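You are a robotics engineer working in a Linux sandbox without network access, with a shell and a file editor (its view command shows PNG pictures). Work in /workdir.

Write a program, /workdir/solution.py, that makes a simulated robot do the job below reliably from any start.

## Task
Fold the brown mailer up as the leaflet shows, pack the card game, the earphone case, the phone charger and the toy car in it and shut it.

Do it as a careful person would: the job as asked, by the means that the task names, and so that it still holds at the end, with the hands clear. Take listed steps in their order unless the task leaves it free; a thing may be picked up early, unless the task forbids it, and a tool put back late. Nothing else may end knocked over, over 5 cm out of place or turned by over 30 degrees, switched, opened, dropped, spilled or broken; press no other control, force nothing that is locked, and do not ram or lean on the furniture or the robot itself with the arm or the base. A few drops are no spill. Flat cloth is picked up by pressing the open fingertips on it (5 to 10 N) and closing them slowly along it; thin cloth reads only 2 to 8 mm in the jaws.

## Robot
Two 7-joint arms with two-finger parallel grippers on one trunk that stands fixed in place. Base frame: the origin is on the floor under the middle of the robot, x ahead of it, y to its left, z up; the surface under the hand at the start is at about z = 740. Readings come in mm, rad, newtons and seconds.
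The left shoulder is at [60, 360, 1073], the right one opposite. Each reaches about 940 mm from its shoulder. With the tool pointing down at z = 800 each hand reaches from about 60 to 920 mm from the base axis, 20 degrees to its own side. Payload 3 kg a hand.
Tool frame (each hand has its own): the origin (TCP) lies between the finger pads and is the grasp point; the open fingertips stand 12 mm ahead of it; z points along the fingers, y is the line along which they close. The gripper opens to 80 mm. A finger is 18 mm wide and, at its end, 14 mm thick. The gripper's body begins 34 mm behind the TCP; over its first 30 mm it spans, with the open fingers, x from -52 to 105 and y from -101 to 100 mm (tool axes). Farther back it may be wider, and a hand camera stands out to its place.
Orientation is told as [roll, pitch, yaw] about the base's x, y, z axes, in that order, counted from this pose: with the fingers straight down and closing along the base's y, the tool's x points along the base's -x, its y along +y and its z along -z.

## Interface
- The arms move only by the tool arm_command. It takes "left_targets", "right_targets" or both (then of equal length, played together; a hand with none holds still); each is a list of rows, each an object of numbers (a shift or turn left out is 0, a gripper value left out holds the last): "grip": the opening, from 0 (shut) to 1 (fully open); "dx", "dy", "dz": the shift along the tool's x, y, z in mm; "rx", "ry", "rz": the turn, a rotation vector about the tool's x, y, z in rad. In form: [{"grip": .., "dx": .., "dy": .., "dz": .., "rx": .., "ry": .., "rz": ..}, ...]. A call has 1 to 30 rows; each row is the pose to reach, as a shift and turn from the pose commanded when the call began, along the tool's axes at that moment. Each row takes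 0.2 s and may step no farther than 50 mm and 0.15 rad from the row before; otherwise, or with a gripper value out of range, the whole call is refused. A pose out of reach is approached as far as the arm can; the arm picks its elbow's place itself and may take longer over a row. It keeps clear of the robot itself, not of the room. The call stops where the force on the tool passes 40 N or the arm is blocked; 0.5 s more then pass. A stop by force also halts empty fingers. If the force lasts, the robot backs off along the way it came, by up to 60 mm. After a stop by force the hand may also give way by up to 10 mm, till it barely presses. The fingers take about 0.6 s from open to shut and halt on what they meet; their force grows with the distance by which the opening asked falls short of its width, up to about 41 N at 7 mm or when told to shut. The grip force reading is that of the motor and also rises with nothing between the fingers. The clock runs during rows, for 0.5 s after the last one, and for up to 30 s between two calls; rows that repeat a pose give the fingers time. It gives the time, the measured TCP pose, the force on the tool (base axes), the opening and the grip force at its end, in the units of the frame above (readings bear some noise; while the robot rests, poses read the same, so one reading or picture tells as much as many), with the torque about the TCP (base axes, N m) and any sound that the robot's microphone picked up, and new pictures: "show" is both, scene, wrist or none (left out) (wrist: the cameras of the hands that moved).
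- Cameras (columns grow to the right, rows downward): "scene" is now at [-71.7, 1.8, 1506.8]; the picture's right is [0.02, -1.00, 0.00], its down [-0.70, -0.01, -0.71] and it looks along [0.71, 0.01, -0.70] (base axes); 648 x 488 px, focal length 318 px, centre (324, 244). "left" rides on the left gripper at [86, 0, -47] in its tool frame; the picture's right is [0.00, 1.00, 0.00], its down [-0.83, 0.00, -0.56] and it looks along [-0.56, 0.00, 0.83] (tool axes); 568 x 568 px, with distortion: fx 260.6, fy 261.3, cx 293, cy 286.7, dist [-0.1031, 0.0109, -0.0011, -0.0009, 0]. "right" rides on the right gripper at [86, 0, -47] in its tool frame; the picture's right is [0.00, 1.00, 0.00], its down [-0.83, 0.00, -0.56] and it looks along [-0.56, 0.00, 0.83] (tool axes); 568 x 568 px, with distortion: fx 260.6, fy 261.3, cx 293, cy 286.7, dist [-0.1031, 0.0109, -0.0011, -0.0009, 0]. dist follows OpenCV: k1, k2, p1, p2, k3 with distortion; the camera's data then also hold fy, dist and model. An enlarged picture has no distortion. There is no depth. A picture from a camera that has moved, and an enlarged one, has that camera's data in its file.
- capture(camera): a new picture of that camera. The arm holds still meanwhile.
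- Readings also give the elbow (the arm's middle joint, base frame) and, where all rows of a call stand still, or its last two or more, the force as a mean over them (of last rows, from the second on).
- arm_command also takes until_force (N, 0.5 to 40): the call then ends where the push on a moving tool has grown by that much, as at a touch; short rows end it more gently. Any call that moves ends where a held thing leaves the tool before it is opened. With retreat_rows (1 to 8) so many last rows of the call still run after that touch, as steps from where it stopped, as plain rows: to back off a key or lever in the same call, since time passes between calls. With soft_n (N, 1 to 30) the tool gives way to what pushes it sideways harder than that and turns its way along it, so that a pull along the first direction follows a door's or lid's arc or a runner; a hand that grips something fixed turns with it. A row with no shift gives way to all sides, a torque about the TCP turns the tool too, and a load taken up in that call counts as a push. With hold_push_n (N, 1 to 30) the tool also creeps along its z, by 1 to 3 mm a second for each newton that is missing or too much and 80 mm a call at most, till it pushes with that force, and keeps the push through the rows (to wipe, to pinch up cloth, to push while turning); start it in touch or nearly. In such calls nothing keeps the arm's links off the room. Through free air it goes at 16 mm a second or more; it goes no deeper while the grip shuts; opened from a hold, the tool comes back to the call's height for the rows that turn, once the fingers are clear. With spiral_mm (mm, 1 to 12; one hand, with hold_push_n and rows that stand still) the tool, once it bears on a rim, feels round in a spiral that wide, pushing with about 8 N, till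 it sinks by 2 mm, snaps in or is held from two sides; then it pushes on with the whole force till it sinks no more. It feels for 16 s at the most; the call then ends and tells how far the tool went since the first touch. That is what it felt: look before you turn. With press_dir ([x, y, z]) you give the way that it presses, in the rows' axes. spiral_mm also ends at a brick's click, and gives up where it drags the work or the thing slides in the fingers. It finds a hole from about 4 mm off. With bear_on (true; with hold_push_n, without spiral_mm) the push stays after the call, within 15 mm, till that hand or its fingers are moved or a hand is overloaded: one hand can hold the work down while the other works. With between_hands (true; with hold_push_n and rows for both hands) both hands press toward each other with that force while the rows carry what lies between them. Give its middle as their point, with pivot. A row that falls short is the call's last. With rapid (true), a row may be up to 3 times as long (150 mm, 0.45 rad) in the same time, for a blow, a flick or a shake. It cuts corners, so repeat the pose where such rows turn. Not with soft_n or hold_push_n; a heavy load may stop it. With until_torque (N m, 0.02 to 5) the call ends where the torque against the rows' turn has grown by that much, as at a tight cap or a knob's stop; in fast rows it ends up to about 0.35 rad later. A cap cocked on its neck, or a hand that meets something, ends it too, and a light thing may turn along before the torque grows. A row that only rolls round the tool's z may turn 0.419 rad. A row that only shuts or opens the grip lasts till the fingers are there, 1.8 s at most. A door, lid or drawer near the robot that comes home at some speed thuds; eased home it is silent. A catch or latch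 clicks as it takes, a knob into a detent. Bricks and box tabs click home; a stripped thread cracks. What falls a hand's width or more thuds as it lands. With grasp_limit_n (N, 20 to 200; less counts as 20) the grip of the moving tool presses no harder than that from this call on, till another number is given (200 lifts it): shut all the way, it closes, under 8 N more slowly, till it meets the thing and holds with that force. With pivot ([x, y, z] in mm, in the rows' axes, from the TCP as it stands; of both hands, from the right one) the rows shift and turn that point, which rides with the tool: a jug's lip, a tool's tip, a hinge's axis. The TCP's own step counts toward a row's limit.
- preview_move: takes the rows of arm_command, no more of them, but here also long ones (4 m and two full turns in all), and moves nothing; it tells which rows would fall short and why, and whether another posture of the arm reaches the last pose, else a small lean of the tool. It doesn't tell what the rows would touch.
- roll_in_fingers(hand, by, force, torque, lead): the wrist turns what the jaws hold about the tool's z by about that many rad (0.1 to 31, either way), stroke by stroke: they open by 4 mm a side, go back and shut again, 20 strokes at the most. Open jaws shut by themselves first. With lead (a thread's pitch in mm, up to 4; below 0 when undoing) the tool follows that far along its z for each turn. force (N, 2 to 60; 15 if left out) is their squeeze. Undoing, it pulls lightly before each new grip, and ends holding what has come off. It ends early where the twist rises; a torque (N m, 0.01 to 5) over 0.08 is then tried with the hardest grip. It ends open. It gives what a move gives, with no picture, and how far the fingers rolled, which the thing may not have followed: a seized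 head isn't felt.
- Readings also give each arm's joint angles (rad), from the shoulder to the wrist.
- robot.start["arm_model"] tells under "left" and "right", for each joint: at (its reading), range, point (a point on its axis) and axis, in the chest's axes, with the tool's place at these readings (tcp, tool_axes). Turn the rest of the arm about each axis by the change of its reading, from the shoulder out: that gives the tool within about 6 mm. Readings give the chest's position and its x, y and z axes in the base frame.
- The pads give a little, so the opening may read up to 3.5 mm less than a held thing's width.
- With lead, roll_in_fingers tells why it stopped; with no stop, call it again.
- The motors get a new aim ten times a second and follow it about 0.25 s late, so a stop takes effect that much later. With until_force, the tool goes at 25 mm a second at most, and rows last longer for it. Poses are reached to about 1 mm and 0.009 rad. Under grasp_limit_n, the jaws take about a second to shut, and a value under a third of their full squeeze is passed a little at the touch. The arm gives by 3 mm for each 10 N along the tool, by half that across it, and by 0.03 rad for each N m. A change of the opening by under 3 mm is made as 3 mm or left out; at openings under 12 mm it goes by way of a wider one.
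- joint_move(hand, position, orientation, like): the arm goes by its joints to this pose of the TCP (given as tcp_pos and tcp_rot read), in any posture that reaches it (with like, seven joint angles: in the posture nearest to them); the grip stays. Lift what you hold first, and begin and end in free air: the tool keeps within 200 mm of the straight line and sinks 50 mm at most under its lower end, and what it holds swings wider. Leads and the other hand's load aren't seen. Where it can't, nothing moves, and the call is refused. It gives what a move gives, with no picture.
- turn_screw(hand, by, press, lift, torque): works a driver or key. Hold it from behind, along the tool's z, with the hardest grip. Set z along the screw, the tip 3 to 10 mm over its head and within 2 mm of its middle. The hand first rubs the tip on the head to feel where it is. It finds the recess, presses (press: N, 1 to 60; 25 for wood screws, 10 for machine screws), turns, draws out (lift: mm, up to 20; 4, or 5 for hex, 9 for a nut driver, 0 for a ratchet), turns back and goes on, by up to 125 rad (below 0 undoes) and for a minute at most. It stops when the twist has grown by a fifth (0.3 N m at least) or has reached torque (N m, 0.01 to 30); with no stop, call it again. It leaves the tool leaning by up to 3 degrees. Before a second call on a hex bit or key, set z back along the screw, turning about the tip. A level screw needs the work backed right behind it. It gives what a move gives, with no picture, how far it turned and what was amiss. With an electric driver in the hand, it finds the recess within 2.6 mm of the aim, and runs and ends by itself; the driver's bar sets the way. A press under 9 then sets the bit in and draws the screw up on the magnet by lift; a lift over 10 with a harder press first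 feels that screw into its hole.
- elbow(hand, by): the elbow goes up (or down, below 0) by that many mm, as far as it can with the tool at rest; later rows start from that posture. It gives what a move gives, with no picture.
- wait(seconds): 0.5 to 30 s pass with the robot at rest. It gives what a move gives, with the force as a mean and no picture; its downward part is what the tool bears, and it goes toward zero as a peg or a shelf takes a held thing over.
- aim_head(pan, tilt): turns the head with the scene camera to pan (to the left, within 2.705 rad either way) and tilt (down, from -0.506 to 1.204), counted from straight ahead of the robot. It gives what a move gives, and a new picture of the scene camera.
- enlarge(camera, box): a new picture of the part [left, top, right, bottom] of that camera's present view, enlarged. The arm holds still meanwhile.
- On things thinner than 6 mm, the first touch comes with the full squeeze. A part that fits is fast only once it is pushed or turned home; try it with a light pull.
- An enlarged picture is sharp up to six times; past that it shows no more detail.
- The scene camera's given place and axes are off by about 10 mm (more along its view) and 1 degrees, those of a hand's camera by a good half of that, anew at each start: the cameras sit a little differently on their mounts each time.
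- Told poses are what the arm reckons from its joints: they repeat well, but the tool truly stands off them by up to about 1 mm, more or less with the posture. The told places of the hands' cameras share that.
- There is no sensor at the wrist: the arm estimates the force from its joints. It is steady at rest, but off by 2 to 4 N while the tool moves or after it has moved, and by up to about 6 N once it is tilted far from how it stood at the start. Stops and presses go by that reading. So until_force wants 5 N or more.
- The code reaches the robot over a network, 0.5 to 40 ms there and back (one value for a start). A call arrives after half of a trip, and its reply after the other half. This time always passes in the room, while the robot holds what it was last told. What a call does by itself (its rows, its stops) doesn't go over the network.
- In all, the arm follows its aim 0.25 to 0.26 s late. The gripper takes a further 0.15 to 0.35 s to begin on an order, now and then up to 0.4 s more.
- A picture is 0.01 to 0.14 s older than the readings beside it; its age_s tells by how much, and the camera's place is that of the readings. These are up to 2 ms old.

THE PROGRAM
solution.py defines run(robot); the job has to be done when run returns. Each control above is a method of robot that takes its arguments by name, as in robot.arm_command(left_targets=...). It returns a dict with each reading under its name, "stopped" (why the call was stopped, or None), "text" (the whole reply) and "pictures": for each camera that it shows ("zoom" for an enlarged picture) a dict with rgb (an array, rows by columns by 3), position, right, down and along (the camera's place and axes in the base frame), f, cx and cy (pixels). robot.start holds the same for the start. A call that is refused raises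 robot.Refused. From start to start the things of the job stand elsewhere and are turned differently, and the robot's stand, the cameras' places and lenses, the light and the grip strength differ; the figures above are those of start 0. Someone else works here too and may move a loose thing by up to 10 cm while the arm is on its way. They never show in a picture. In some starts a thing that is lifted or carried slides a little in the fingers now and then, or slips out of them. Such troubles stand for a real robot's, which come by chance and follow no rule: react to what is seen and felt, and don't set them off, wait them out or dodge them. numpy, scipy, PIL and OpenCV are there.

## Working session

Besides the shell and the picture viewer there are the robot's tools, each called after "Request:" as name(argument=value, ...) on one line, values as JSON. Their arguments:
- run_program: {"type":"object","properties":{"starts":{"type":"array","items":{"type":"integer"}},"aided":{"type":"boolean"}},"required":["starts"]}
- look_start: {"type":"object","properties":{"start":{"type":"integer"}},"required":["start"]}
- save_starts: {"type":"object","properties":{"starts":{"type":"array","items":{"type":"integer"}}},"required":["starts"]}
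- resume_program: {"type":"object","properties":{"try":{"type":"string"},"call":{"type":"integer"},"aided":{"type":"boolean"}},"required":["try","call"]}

Start 0 reads:
time: 0.0
left_tcp_pos: [582.5, 272.5, 1072.3]
left_tcp_rot: [0.0, 0.002, 0.0]
left_wrist_force: [0.0, 0.0, 0.0]
left_torque: [0.0, 0.0, 0.0]
left_finger_gap: 80.1
left_grasp_force: 0.1
left_joint angles: [0.119, -0.052, 0.047, 2.128, 0.003, 1.068, 0.164]
left_elbow: [125.1, 348.1, 1393.0]
right_tcp_pos: [635.9, -208.0, 1007.5]
right_tcp_rot: [0.0, 0.0, 0.0]
right_wrist_force: [0.0, 0.0, 0.0]
right_torque: [0.0, 0.0, 0.0]
right_finger_gap: 80.1
right_grasp_force: 0.2
right_joint angles: [0.183, 0.206, 0.079, 1.972, -0.019, 0.965, 0.272]
right_elbow: [201.1, -327.2, 1366.2]
chest position: [-0.1, -0.2, 1073.0]
chest axes: [[1.0, -0.0002, 0.0], [0.0002, 1.0, 0.0], [0.0, 0.0, 1.0]]
head pan, tilt: [0.019, 0.78]
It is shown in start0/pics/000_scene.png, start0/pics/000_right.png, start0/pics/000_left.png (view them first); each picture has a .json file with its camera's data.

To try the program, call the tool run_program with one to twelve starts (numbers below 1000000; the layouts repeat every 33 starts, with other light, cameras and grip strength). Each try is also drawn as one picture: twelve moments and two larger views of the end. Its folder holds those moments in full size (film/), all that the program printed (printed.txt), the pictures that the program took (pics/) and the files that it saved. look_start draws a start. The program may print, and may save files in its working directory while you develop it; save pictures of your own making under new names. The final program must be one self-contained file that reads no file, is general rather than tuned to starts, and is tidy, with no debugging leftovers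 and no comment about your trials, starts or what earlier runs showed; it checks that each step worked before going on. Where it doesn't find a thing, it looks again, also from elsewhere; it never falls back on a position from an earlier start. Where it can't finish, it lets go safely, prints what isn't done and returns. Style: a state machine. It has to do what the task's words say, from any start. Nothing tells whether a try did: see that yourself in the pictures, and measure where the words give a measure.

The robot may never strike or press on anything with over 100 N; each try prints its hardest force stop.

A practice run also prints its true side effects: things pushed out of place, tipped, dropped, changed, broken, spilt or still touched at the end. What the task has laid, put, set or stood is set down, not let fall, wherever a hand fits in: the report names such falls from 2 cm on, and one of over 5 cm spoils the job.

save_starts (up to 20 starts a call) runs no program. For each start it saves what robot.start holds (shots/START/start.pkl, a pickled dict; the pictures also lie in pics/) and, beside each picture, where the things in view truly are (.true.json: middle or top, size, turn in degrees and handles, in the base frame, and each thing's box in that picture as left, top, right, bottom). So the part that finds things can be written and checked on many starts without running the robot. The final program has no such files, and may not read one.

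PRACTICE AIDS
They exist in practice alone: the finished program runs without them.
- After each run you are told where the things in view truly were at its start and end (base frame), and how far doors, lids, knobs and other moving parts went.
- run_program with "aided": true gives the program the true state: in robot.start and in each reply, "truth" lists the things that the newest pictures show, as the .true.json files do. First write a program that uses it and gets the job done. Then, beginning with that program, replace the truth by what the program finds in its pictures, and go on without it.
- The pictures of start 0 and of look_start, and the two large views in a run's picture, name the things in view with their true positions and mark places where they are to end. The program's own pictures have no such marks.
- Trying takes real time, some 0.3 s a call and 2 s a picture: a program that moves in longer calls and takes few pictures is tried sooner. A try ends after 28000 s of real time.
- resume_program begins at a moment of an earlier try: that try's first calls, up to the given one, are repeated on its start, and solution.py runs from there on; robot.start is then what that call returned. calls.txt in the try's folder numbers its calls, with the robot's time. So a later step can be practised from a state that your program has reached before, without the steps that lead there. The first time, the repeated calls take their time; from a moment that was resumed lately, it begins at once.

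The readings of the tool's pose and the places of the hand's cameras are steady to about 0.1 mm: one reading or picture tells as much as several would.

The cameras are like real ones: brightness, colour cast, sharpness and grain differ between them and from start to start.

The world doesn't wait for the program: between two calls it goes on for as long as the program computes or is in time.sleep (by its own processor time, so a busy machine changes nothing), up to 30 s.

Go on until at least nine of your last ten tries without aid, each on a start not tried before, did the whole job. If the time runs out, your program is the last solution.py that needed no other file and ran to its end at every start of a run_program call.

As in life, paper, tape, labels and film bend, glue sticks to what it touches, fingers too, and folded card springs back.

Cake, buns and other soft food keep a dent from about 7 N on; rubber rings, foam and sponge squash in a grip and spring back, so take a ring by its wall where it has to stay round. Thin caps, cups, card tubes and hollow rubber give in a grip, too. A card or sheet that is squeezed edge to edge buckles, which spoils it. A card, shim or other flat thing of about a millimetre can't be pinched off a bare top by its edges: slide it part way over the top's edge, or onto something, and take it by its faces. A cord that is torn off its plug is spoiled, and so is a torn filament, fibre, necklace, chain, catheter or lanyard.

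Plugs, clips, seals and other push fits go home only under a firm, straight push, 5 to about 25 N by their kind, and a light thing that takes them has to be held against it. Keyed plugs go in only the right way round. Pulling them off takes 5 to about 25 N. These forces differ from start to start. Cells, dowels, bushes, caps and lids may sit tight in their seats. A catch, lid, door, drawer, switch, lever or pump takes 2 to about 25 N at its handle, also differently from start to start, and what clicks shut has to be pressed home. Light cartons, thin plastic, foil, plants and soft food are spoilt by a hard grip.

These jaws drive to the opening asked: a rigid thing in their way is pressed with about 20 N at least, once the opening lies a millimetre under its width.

```bash
cd /workdir && ls -laR . | head -50 && cat start0/pics/*.json && nproc && free -g && python3 -c "import cv2, numpy, scipy; print(cv2.__version__, numpy.__version__, scipy.__version__)"
```

```text
.:
total 16
drwxr-xr-x  4 agent agent 4096 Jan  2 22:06 .
drwxr-xr-x 22 root  root  4096 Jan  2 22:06 ..
drwxr-xr-x  2 agent agent 4096 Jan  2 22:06 pics
drwxr-xr-x  3 agent agent 4096 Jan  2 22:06 start0

./pics:
total 8
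drwxr-xr-x 2 agent agent 4096 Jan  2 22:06 .
drwxr-xr-x 4 agent agent 4096 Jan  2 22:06 ..

./start0:
total 12
drwxr-xr-x 3 agent agent 4096 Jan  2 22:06 .
drwxr-xr-x 4 agent agent 4096 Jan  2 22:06 ..
drwxr-xr-x 2 agent agent 4096 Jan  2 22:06 pics

./start0/pics:
total 1396
drwxr-xr-x 2 agent agent   4096 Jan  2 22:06 .
drwxr-xr-x 3 agent agent   4096 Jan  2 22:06 ..
-rw-r--r-- 1 agent agent    272 Jan  1  1970 000_left.json
-rw-r--r-- 1 agent agent 444891 Jan  1  1970 000_left.png
-rw-r--r-- 1 agent agent    276 Jan  1  1970 000_right.json
-rw-r--r-- 1 agent agent 467294 Jan  1  1970 000_right.png
-rw-r--r-- 1 agent agent    191 Jan  1  1970 000_scene.json
-rw-r--r-- 1 agent agent 489844 Jan  1  1970 000_scene.png
{"position": [496.9, 271.7, 1119.5], "right": [-0.0003, 1.0, -0.0003], "down": [0.8267, 0.0004, 0.5625], "along": [0.5625, -0.0, -0.8268], "f": 260.6, "cx": 293.0, "cy": 286.7, "fy": 261.3, "dist": [-0.1031, 0.0109, -0.0011, -0.0009, 0], "model": "radial", "age_s": 0.043}{"position": [547.7, -208.3, 1054.6], "right": [0.0005, 1.0, -0.0003], "down": [0.8262, -0.0003, 0.5633], "along": [0.5633, -0.0006, -0.8262], "f": 260.6, "cx": 293.0, "cy": 286.7, "fy": 261.3, "dist": [-0.1031, 0.0109, -0.0011, -0.0009, 0], "model": "radial", "age_s": 0.048}{"position": [-71.7, 1.8, 1506.8], "right": [0.0197, -0.9998, 0.0], "down": [-0.703, -0.0138, -0.711], "along": [0.7109, 0.014, -0.7032], "f": 318.2, "cx": 324.0, "cy": 244.0, "age_s": 0.046}2
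               total        used        free      shared  buff/cache   available
Mem:               3           0           3           0           0           3
Swap:              0           0           0
4.12.0 2.3.5 1.16.1
```

View /workdir/start0/pics/000_scene.png

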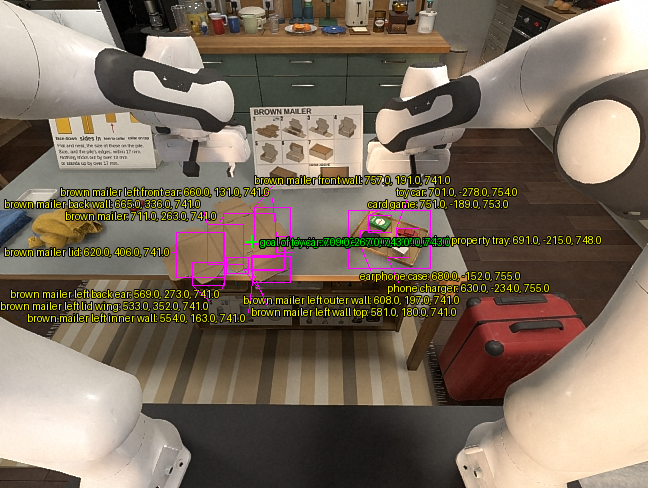

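View /workdir/start0/pics/000_right.png

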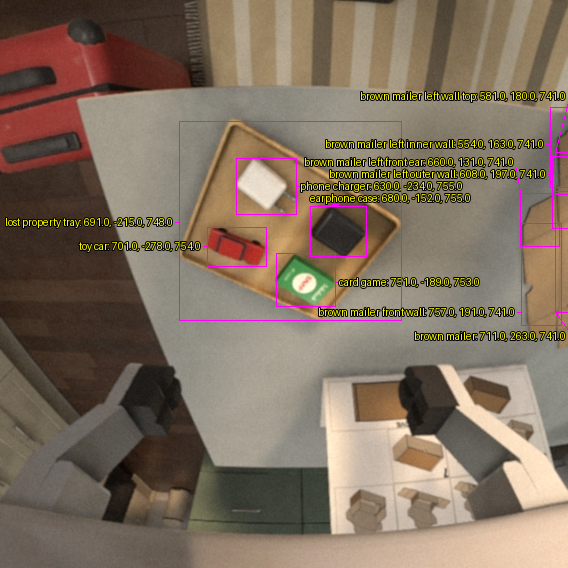

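View /workdir/start0/pics/000_left.png

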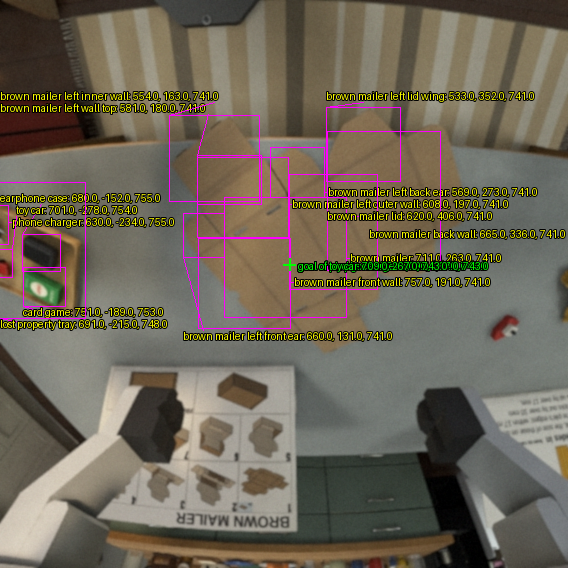

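Request:
save_starts(starts=[0,1,2,3,4,5,6,7,8,9,10,11,12,13,14,15,16,17,18,19])

```text
shots/0: start.pkl, pics/000_scene.true.json, pics/000_right.true.json, pics/000_left.true.json
shots/1: start.pkl, pics/000_scene.true.json, pics/000_right.true.json, pics/000_left.true.json
shots/2: start.pkl, pics/000_scene.true.json, pics/000_right.true.json, pics/000_left.true.json
shots/3: start.pkl, pics/000_scene.true.json, pics/000_right.true.json, pics/000_left.true.json
shots/4: start.pkl, pics/000_scene.true.json, pics/000_right.true.json, pics/000_left.true.json
shots/5: start.pkl, pics/000_scene.true.json, pics/000_right.true.json, pics/000_left.true.json
shots/6: start.pkl, pics/000_scene.true.json, pics/000_right.true.json, pics/000_left.true.json
shots/7: start.pkl, pics/000_scene.true.json, pics/000_right.true.json, pics/000_left.true.json
shots/8: start.pkl, pics/000_scene.true.json, pics/000_right.true.json, pics/000_left.true.json
shots/9: start.pkl, pics/000_scene.true.json, pics/000_right.true.json, pics/000_left.true.json
shots/10: start.pkl, pics/000_scene.true.json, pics/000_right.true.json, pics/000_left.true.json
shots/11: start.pkl, pics/000_scene.true.json, pics/000_right.true.json, pics/000_left.true.json
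shots/12: start.pkl, pics/000_scene.true.json, pics/000_right.true.json, pics/000_left.true.json
shots/13: start.pkl, pics/000_scene.true.json, pics/000_right.true.json, pics/000_left.true.json
shots/14: start.pkl, pics/000_scene.true.json, pics/000_right.true.json, pics/000_left.true.json
shots/15: start.pkl, pics/000_scene.true.json, pics/000_right.true.json, pics/000_left.true.json
shots/16: start.pkl, pics/000_scene.true.json, pics/000_right.true.json, pics/000_left.true.json
shots/17: start.pkl, pics/000_scene.true.json, pics/000_right.true.json, pics/000_left.true.json
shots/18: start.pkl, pics/000_scene.true.json, pics/000_right.true.json, pics/000_left.true.json
shots/19: start.pkl, pics/000_scene.true.json, pics/000_right.true.json, pics/000_left.true.json
```

```bash
cd /workdir && cat > solution.py <<'EOF'
import pickle
def run(robot):
    print({k:v for k,v in robot.start.items() if k not in ('pictures',)})
    r = robot.enlarge(camera="scene", box=[240,95,380,200])
    print(r['text'])
    r = robot.enlarge(camera="scene", box=[245,105,310,150])
    r = robot.enlarge(camera="scene", box=[300,105,365,150])
    r = robot.enlarge(camera="scene", box=[245,135,310,185])
    r = robot.enlarge(camera="scene", box=[300,135,365,185])
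    r = robot.enlarge(camera="left", box=[80,350,320,545])
    r = robot.enlarge(camera="left", box=[160,90,480,370])
    r = robot.enlarge(camera="scene", box=[160,180,310,300])
EOF
```

```text
(no output)
```

Request:
run_program(starts=[0], aided=true)

```text
start 0: the program ran to its end; ended at 0 s after 8 calls; force stops 0; side effects: none; picture: runs/002_start0/film.png
truly, at the start (base frame, mm): brown mailer middle [711.0, 263.0, 741.0], turned 32.0 degrees; card game middle [751.0, -189.0, 753.0], turned -34.0 degrees; brown mailer inside top [709.0, 267.0, 743.0], turned 32.0 degrees; earphone case middle [680.0, -152.0, 755.0], turned 57.0 degrees; phone charger middle [630.0, -234.0, 755.0], turned 51.0 degrees; toy car middle [701.0, -278.0, 754.0], turned 67.0 degrees; lost property tray middle [691.0, -215.0, 748.0], turned -29.0 degrees; brown mailer left back ear middle [569.0, 273.0, 741.0], turned to 0.0 degrees (shut 90.0, open 0.0); brown mailer left outer wall middle [608.0, 197.0, 741.0], turned to -0.0 degrees (shut 90.0, open 0.0); brown mailer left wall top middle [581.0, 180.0, 741.0], turned to 0.0 degrees (shut 90.0, open 0.0); brown mailer left lid wing middle [533.0, 352.0, 741.0], turned to 0.0 degrees (shut 90.0, open 0.0); brown mailer back wall middle [665.0, 336.0, 741.0], turned to -0.0 degrees (shut 90.0, open 0.0); brown mailer left inner wall middle [554.0, 163.0, 741.0], turned to 0.0 degrees (shut 90.0, open 0.0); brown mailer lid middle [620.0, 406.0, 741.0], turned to -0.0 degrees (shut 90.0, open 0.0); brown mailer left front ear middle [660.0, 131.0, 741.0], turned to -0.0 degrees (shut 90.0, open 0.0); brown mailer front wall middle [757.0, 191.0, 741.0], turned to 0.0 degrees (shut 90.0, open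 0.0)
truly, at the end (base frame, mm): brown mailer middle [711.0, 263.0, 741.0], turned 32.0 degrees; card game middle [751.0, -189.0, 753.0], turned -34.0 degrees; brown mailer inside top [709.0, 267.0, 743.0], turned 32.0 degrees; earphone case middle [680.0, -152.0, 755.0], turned 57.0 degrees; phone charger middle [630.0, -234.0, 755.0], turned 51.0 degrees; toy car middle [701.0, -278.0, 754.0], turned 67.0 degrees; lost property tray middle [691.0, -215.0, 748.0], turned -29.0 degrees; brown mailer left back ear middle [569.0, 273.0, 741.0], turned to 0.0 degrees (shut 90.0, open 0.0); brown mailer left outer wall middle [608.0, 197.0, 741.0], turned to -0.0 degrees (shut 90.0, open 0.0); brown mailer left wall top middle [581.0, 180.0, 741.0], turned to 0.0 degrees (shut 90.0, open 0.0); brown mailer left lid wing middle [533.0, 352.0, 741.0], turned to 0.0 degrees (shut 90.0, open 0.0); brown mailer back wall middle [665.0, 336.0, 741.0], turned to -0.0 degrees (shut 90.0, open 0.0); brown mailer left inner wall middle [554.0, 163.0, 741.0], turned to 0.0 degrees (shut 90.0, open 0.0); brown mailer lid middle [620.0, 406.0, 741.0], turned to -0.0 degrees (shut 90.0, open 0.0); brown mailer left front ear middle [660.0, 131.0, 741.0], turned to -0.0 degrees (shut 90.0, open 0.0); brown mailer front wall middle [757.0, 191.0, 741.0], turned to 0.0 degrees (shut 90.0, open 0.0)
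truly, parts that move: brown mailer left back ear turns from 90 (shut) to 0 (open) degrees: 0 at the start, 0 to 0 on the way, 0 at the end; brown mailer left outer wall turns from 90 (shut) to 0 (open) degrees: -0 at the start, -0 to -0 on the way, -0 at the end; brown mailer left wall top turns from 90 (shut) to 0 (open) degrees: 0 at the start, 0 to 0 on the way, 0 at the end; brown mailer left lid wing turns from 90 (shut) to 0 (open) degrees: 0 at the start, 0 to 0 on the way, 0 at the end; brown mailer back wall turns from 90 (shut) to 0 (open) degrees: -0 at the start, -0 to -0 on the way, -0 at the end; brown mailer left inner wall turns from 90 (shut) to 0 (open) degrees: 0 at the start, 0 to 0 on the way, 0 at the end; brown mailer lid turns from 90 (shut) to 0 (open) degrees: -0 at the start, -0 to -0 on the way, -0 at the end; brown mailer left front ear turns from 90 (shut) to 0 (open) degrees: -0 at the start, -0 to -0 on the way, -0 at the end
ns', 'axis': [0.84, 0.54, 0.0], 'pivot': [681.0, 311.0, 741.0], 'now': -0.0, 'shut_open': [90.0, 0.0]}, {'name': 'brown mailer left inner wall', 'centre': [554.0, 163.0, 741.0], 'handles': [[536.0, 152.0, 741.0]], 'moves': 'turns', 'axis': [-0.54, 0.84, 0.0], 'pivot': [578.0, 178.0, 741.0], 'now': 0.0, 'shut_open': [90.0, 0.0]}, {'name': 'brown mailer lid', 'centre': [620.0, 406.0, 741.0], 'moves': 'turns', 'axis': [0.84, 0.54, 0.0], 'pivot': [650.0, 360.0, 741.0], 'now': -0.0, 'shut_open': [90.0, 0.0]}, {'name': 'brown mailer left front ear', 'centre': [660.0, 131.0, 741.0], 'handles': [[641.0, 123.0, 741.0]], 'moves': 'turns', 'axis': [-0.54, 0.84, 0.0], 'pivot': [682.0, 142.0, 741.0], 'now': -0.0, 'shut_open': [90.0, 0.0]}, {'name': 'brown mailer front wall', 'centre': [757.0, 191.0, 741.0], 'moves': 'turns', 'axis':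 [-0.84, -0.54, 0.0], 'pivot': [742.0, 216.0, 741.0], 'now': 0.0, 'shut_open': [90.0, 0.0]}], 'arm_model': {'left': {'at': [0.11833, -0.05288, 0.04677, 2.12791, 0.00262, 1.06744, 0.16476], 'range': [[-2.86234, 2.86234], [-1.72788, 1.72788], [-2.86234, 2.86234], [0.10472, 3.03687], [-2.86234, 2.86234], [-0.57596, 3.12414], [-3.64774, 2.07694]], 'point': [[60.0, 360.0, 0.0], [60.0, 360.0, 0.0], [43.4, 362.0, 315.6], [124.7, 348.4, 319.9], [495.7, 286.9, 206.6], [495.7, 286.9, 206.6], [582.4, 272.6, 99.5]], 'axis': [[0.0, 0.0, -1.0], [0.1181, 0.993, 0.0], [0.0525, -0.0062, -0.9986], [0.1644, 0.9864, 0.0025], [-0.8638, 0.1427, 0.4832], [0.1631, 0.9866, 0.0002], [0.0009, -0.0003, 1.0]], 'slides': [False, False, False, False, False, False, False], 'tcp': [582.3, 272.6, -0.5], 'tool_axes': [[-1.0, -0.0008, 0.0009], [-0.0008, 1.0, 0.0003], [-0.0009, 0.0003, -1.0]]}, 'right': {'at': [0.18413, 0.20543, 0.07802, 1.97222, -0.01937, 0.96482, 0.2714], 'range': [[-2.86234, 2.86234], [-1.72788, 1.72788], [-2.86234, 2.86234], [0.10472, 3.03687], [-2.86234, 2.86234], [-0.57596, 3.12414], [-3.64774, 2.07694]], 'point': [[60.0, -360.0, 0.0], [60.0, -360.0, 0.0], [123.4, -348.2, 309.4], [201.3, -327.1, 292.6], [551.1, -231.4, 141.6], [551.1, -231.4, 141.6], [635.9, -207.8, 34.6]], 'axis': [[0.0, 0.0, 1.0], [-0.1831, 0.9831, 0.0], [0.2005, 0.0373, 0.979], [-0.2575, 0.9661, 0.0159], [0.7918, 0.2204, -0.5696], [-0.2682, 0.9634, 0.0], [0.0, 0.0, -1.0]], 'slides': [False, False, False, False, False, False, False], 'tcp': [635.9, -207.8, -65.4], 'tool_axes': [[-1.0, -0.0001, 0.0], [-0.0001, 1.0, 0.0], [0.0, 0.0, -1.0]]}}}
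4.63 times; it has an f, cx and cy of its own
```

```bash
cd /workdir && ls -R runs/002_start0 | head -60; cat runs/002_start0/printed.txt | head -c 7000; echo; cat shots/0/pics/000_left.true.json
```

```text
runs/002_start0:
calls.txt
film
film.png
pics
printed.txt
solution.py

runs/002_start0/film:
00_0s.png
01_0s.png
02_0s.png
03_0s.png
04_0s.png
05_0s.png
06_0s.png
07_0s.png
08_0s.png
09_0s.png
10_0s.png
11_0s.png

runs/002_start0/pics:
000_left.json
000_left.png
000_right.json
000_right.png
000_scene.json
000_scene.png
001_zoom.json
001_zoom.png
002_zoom.json
002_zoom.png
003_zoom.json
003_zoom.png
004_zoom.json
004_zoom.png
005_zoom.json
005_zoom.png
006_zoom.json
006_zoom.png
007_zoom.json
007_zoom.png
008_zoom.json
008_zoom.png
{'stopped': None, 'text': 'time: 0.0\nleft_tcp_pos: [582.5, 272.5, 1072.3]\nleft_tcp_rot: [0.0, 0.002, 0.0]\nleft_wrist_force: [0.0, 0.0, 0.0]\nleft_torque: [0.0, 0.0, 0.0]\nleft_finger_gap: 80.1\nleft_grasp_force: 0.1\nleft_joint angles: [0.119, -0.052, 0.047, 2.128, 0.003, 1.068, 0.164]\nleft_elbow: [125.1, 348.1, 1393.0]\nright_tcp_pos: [635.9, -208.0, 1007.5]\nright_tcp_rot: [0.0, 0.0, 0.0]\nright_wrist_force: [0.0, 0.0, 0.0]\nright_torque: [0.0, 0.0, 0.0]\nright_finger_gap: 80.1\nright_grasp_force: 0.2\nright_joint angles: [0.183, 0.206, 0.079, 1.972, -0.019, 0.965, 0.272]\nright_elbow: [201.1, -327.2, 1366.2]\nchest position: [-0.1, -0.2, 1073.0]\nchest axes: [[1.0, -0.0002, 0.0], [0.0002, 1.0, 0.0], [0.0, 0.0, 1.0]]\nhead pan, tilt: [0.019, 0.78]', 'time': 0.0, 'left_tcp_pos': [582.5, 272.5, 1072.3], 'left_tcp_rot': [0.0, 0.002, 0.0], 'left_wrist_force': [0.0, 0.0, 0.0], 'left_torque': [0.0, 0.0, 0.0], 'left_finger_gap': 80.1, 'left_grasp_force': 0.1, 'left_joint angles': [0.119, -0.052, 0.047, 2.128, 0.003, 1.068, 0.164], 'left_elbow':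 [125.1, 348.1, 1393.0], 'right_tcp_pos': [635.9, -208.0, 1007.5], 'right_tcp_rot': [0.0, 0.0, 0.0], 'right_wrist_force': [0.0, 0.0, 0.0], 'right_torque': [0.0, 0.0, 0.0], 'right_finger_gap': 80.1, 'right_grasp_force': 0.2, 'right_joint angles': [0.183, 0.206, 0.079, 1.972, -0.019, 0.965, 0.272], 'right_elbow': [201.1, -327.2, 1366.2], 'chest position': [-0.1, -0.2, 1073.0], 'chest axes': [[1.0, -0.0002, 0.0], [0.0002, 1.0, 0.0], [0.0, 0.0, 1.0]], 'head pan, tilt': [0.019, 0.78], 'truth': [{'name': 'brown mailer', 'centre': [711.0, 263.0, 741.0], 'size': [186.0, 113.0, 3.0], 'yaw': 32.0, 'tilt': 0, 'foot_top_z': [740.0, 743.0]}, {'name': 'card game', 'centre': [751.0, -189.0, 753.0], 'size': [45.0, 68.0, 17.0], 'yaw': -34.0, 'tilt': 0, 'foot_top_z': [745.0, 762.0]}, {'name': 'brown mailer inside', 'top': [709.0, 267.0, 743.0], 'size': [142.0, 86.0], 'yaw': 32.0}, {'name': 'earphone case', 'centre': [680.0, -152.0, 755.0], 'size': [58.0, 44.0, 20.0], 'yaw': 57.0, 'tilt': 0, 'foot_top_z': [745.0, 765.0]}, {'name': 'phone charger', 'centre': [630.0, -234.0, 755.0], 'size': [64.0, 36.0, 20.0], 'yaw': 51.0, 'tilt': 0, 'foot_top_z': [745.0, 765.0]}, {'name': 'toy car', 'centre': [701.0, -278.0, 754.0], 'size': [70.0, 30.0, 19.0], 'yaw': 67.0, 'tilt': 0, 'foot_top_z': [745.0, 764.0]}, {'name': 'lost property tray', 'centre': [691.0, -215.0, 748.0], 'size': [180.0, 225.0, 16.0], 'yaw': -29.0, 'tilt': 0, 'foot_top_z': [740.0, 756.0]}, {'name': 'brown mailer left back ear', 'centre': [569.0, 273.0, 741.0], 'handles': [[555.0, 259.0, 741.0]], 'moves': 'turns', 'axis': [-0.54, 0.84, 0.0], 'pivot': [589.0, 288.0, 741.0], 'now': 0.0, 'shut_open': [90.0, 0.0]}, {'name': 'brown mailer left outer wall', 'centre': [608.0, 197.0, 741.0], 'moves': 'turns', 'axis': [-0.54, 0.84, 0.0], 'pivot':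 [633.0, 213.0, 741.0], 'now': -0.0, 'shut_open': [90.0, 0.0]}, {'name': 'brown mailer left wall top', 'centre': [581.0, 180.0, 741.0], 'moves': 'turns', 'axis': [-0.54, 0.84, 0.0], 'pivot': [584.0, 182.0, 741.0], 'now': 0.0, 'shut_open': [90.0, 0.0]}, {'name': 'brown mailer left lid wing', 'centre': [533.0, 352.0, 741.0], 'handles': [[510.0, 351.0, 741.0]], 'moves': 'turns', 'axis': [-0.54, 0.84, 0.0], 'pivot': [552.0, 361.0, 741.0], 'now': 0.0, 'shut_open': [90.0, 0.0]}, {'name': 'brown mailer back wall', 'centre': [665.0, 336.0, 741.0], 'moves': 'turns', 'axis': [0.84, 0.54, 0.0], 'pivot': [681.0, 311.0, 741.0], 'now': -0.0, 'shut_open': [90.0, 0.0]}, {'name': 'brown mailer left inner wall', 'centre': [554.0, 163.0, 741.0], 'handles': [[536.0, 152.0, 741.0]], 'moves': 'turns', 'axis': [-0.54, 0.84, 0.0], 'pivot': [578.0, 178.0, 741.0], 'now': 0.0, 'shut_open': [90.0, 0.0]}, {'name': 'brown mailer lid', 'centre': [620.0, 406.0, 741.0], 'moves': 'turns', 'axis': [0.84, 0.54, 0.0], 'pivot': [650.0, 360.0, 741.0], 'now': -0.0, 'shut_open': [90.0, 0.0]}, {'name': 'brown mailer left front ear', 'centre': [660.0, 131.0, 741.0], 'handles': [[641.0, 123.0, 741.0]], 'moves': 'turns', 'axis': [-0.54, 0.84, 0.0], 'pivot': [682.0, 142.0, 741.0], 'now': -0.0, 'shut_open': [90.0, 0.0]}, {'name': 'brown mailer front wall', 'centre': [757.0, 191.0, 741.0], 'moves': 'turns', 'axis': [-0.84, -0.54, 0.0], 'pivot': [742.0, 216.0, 741.0], 'now': 0.0, 'shut_open': [90.0, 0.0]}], 'arm_model': {'left': {'at': [0.11833, -0.05288, 0.04677, 2.12791, 0.00262, 1.06744, 0.16476], 'range': [[-2.86234, 2.86234], [-1.72788, 1.72788], [-2.86234, 2.86234], [0.10472, 3.03687], [-2.86234, 2.86234], [-0.57596, 3.12414], [-3.64774, 2.07694]], 'point': [[60.0, 360.0, 0.0], [60.0, 360.0, 0.0], [43.4, 362.0, 315.6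], [124.7, 348.4, 319.9], [495.7, 286.9, 206.6], [495.7, 286.9, 206.6], [582.4, 272.6, 99.5]], 'axis': [[0.0, 0.0, -1.0], [0.1181, 0.993, 0.0], [0.0525, -0.0062, -0.9986], [0.1644, 0.9864, 0.0025], [-0.8638, 0.1427, 0.4832], [0.1631, 0.9866, 0.0002], [0.0009, -0.0003, 1.0]], 'slides': [False, False, False, False, False, False, False], 'tcp': [582.3, 272.6, -0.5], 'tool_axes': [[-1.0, -0.0008, 0.0009], [-0.0008, 1.0, 0.0003], [-0.0009, 0.0003, -1.0]]}, 'right': {'at': [0.18413, 0.20543, 0.07802, 1.97222, -0.01937, 0.96482, 0.2714], 'range': [[-2.86234, 2.86234], [-1.72788, 1.72788], [-2.86234, 2.86234], [0.10472, 3.03687], [-2.86234, 2.86234], [-0.57596, 3.12414], [-3.64774, 2.07694]], 'point': [[60.0, -360.0, 0.0], [60.0, -360.0, 0.0], [123.4, -348.2, 309.4], [201.3, -327.1, 292.6], [551.1, -231.4, 141.6], [551.1, -231.4, 141.6], [635.9, -207.8, 34.6]], 'axis': [[0.0, 0.0, 1.0], [-0.1831, 0.9831, 0.0], [0.2005, 0.0373, 0.979], [-0.2575, 0.9661, 0.0159], [0.7918, 0.2204, -0.5696], [-0.2682, 0.9634, 0.0], [0.0, 0.0, -1.0]], 'slides': [False, False, False, False, False, False, False], 'tcp': [635.9, -207.8, -65.4], 'tool_axes': [[-1.0, -0.0001, 0.0], [-0.0001, 1.0, 0.0], [0.0, 0.0, -1.0]]}}}
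4.63 times; it has an f, cx and cy of its own

{"time_s": 0.0, "things": [{"name": "brown mailer", "centre": [711.0, 263.0, 741.0], "size": [186.0, 113.0, 3.0], "yaw": 32.0, "tilt": 0, "foot_top_z": [740.0, 743.0], "box": [224, 197, 346, 317]}, {"name": "card game", "centre": [751.0, -189.0, 753.0], "size": [45.0, 68.0, 17.0], "yaw": -34.0, "tilt": 0, "foot_top_z": [745.0, 762.0], "box": [23, 267, 65, 306]}, {"name": "brown mailer inside", "top": [709.0, 267.0, 743.0], "size": [142.0, 86.0], "yaw": 32.0}, {"name": "earphone case", "centre": [680.0, -152.0, 755.0], "size": [58.0, 44.0, 20.0], "yaw": 57.0, "tilt": 0, "foot_top_z": [745.0, 765.0], "box": [22, 234, 60, 271]}, {"name": "phone charger", "centre": [630.0, -234.0, 755.0], "size": [64.0, 36.0, 20.0], "yaw": 51.0, "tilt": 0, "foot_top_z": [745.0, 765.0], "box": [-28, 205, 8, 244]}, {"name": "toy car", "centre": [701.0, -278.0, 754.0], "size": [70.0, 30.0, 19.0], "yaw": 67.0, "tilt": 0, "foot_top_z": [745.0, 764.0], "box": [-28, 249, 12, 277]}, {"name": "lost property tray", "centre": [691.0, -215.0, 748.0], "size": [180.0, 225.0, 16.0], "yaw": -29.0, "tilt": 0, "foot_top_z": [740.0, 756.0], "box": [-28, 182, 85, 318]}, {"name": "brown mailer left back ear", "centre": [569.0, 273.0, 741.0], "handles": [[555.0, 259.0, 741.0]], "moves": "turns", "axis": [-0.54, 0.84, 0.0], "pivot": [589.0, 288.0, 741.0], "now": 0.0, "shut_open": [90.0, 0.0], "box": [270, 147, 324, 197]}, {"name": "brown mailer left outer wall", "centre": [608.0, 197.0, 741.0], "moves": "turns", "axis": [-0.54, 0.84, 0.0], "pivot": [633.0, 213.0, 741.0], "now": -0.0, "shut_open": [90.0, 0.0], "box": [197, 157, 288, 237]}, {"name": "brown mailer left wall top", "centre": [581.0, 180.0, 741.0], "moves": "turns", "axis": [-0.54, 0.84, 0.0], "pivot": [584.0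, 182.0, 741.0], "now": 0.0, "shut_open": [90.0, 0.0], "box": [197, 155, 261, 204]}, {"name": "brown mailer left lid wing", "centre": [533.0, 352.0, 741.0], "handles": [[510.0, 351.0, 741.0]], "moves": "turns", "axis": [-0.54, 0.84, 0.0], "pivot": [552.0, 361.0, 741.0], "now": 0.0, "shut_open": [90.0, 0.0], "box": [326, 107, 400, 181]}, {"name": "brown mailer back wall", "centre": [665.0, 336.0, 741.0], "moves": "turns", "axis": [0.84, 0.54, 0.0], "pivot": [681.0, 311.0, 741.0], "now": -0.0, "shut_open": [90.0, 0.0], "box": [289, 174, 377, 289]}, {"name": "brown mailer left inner wall", "centre": [554.0, 163.0, 741.0], "handles": [[536.0, 152.0, 741.0]], "moves": "turns", "axis": [-0.54, 0.84, 0.0], "pivot": [578.0, 178.0, 741.0], "now": 0.0, "shut_open": [90.0, 0.0], "box": [169, 115, 259, 201]}, {"name": "brown mailer lid", "centre": [620.0, 406.0, 741.0], "moves": "turns", "axis": [0.84, 0.54, 0.0], "pivot": [650.0, 360.0, 741.0], "now": -0.0, "shut_open": [90.0, 0.0], "box": [327, 131, 440, 270]}, {"name": "brown mailer left front ear", "centre": [660.0, 131.0, 741.0], "handles": [[641.0, 123.0, 741.0]], "moves": "turns", "axis": [-0.54, 0.84, 0.0], "pivot": [682.0, 142.0, 741.0], "now": -0.0, "shut_open": [90.0, 0.0], "box": [183, 213, 224, 257]}, {"name": "brown mailer front wall", "centre": [757.0, 191.0, 741.0], "moves": "turns", "axis": [-0.84, -0.54, 0.0], "pivot": [742.0, 216.0, 741.0], "now": 0.0, "shut_open": [90.0, 0.0], "box": [198, 238, 290, 328]}]}
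```

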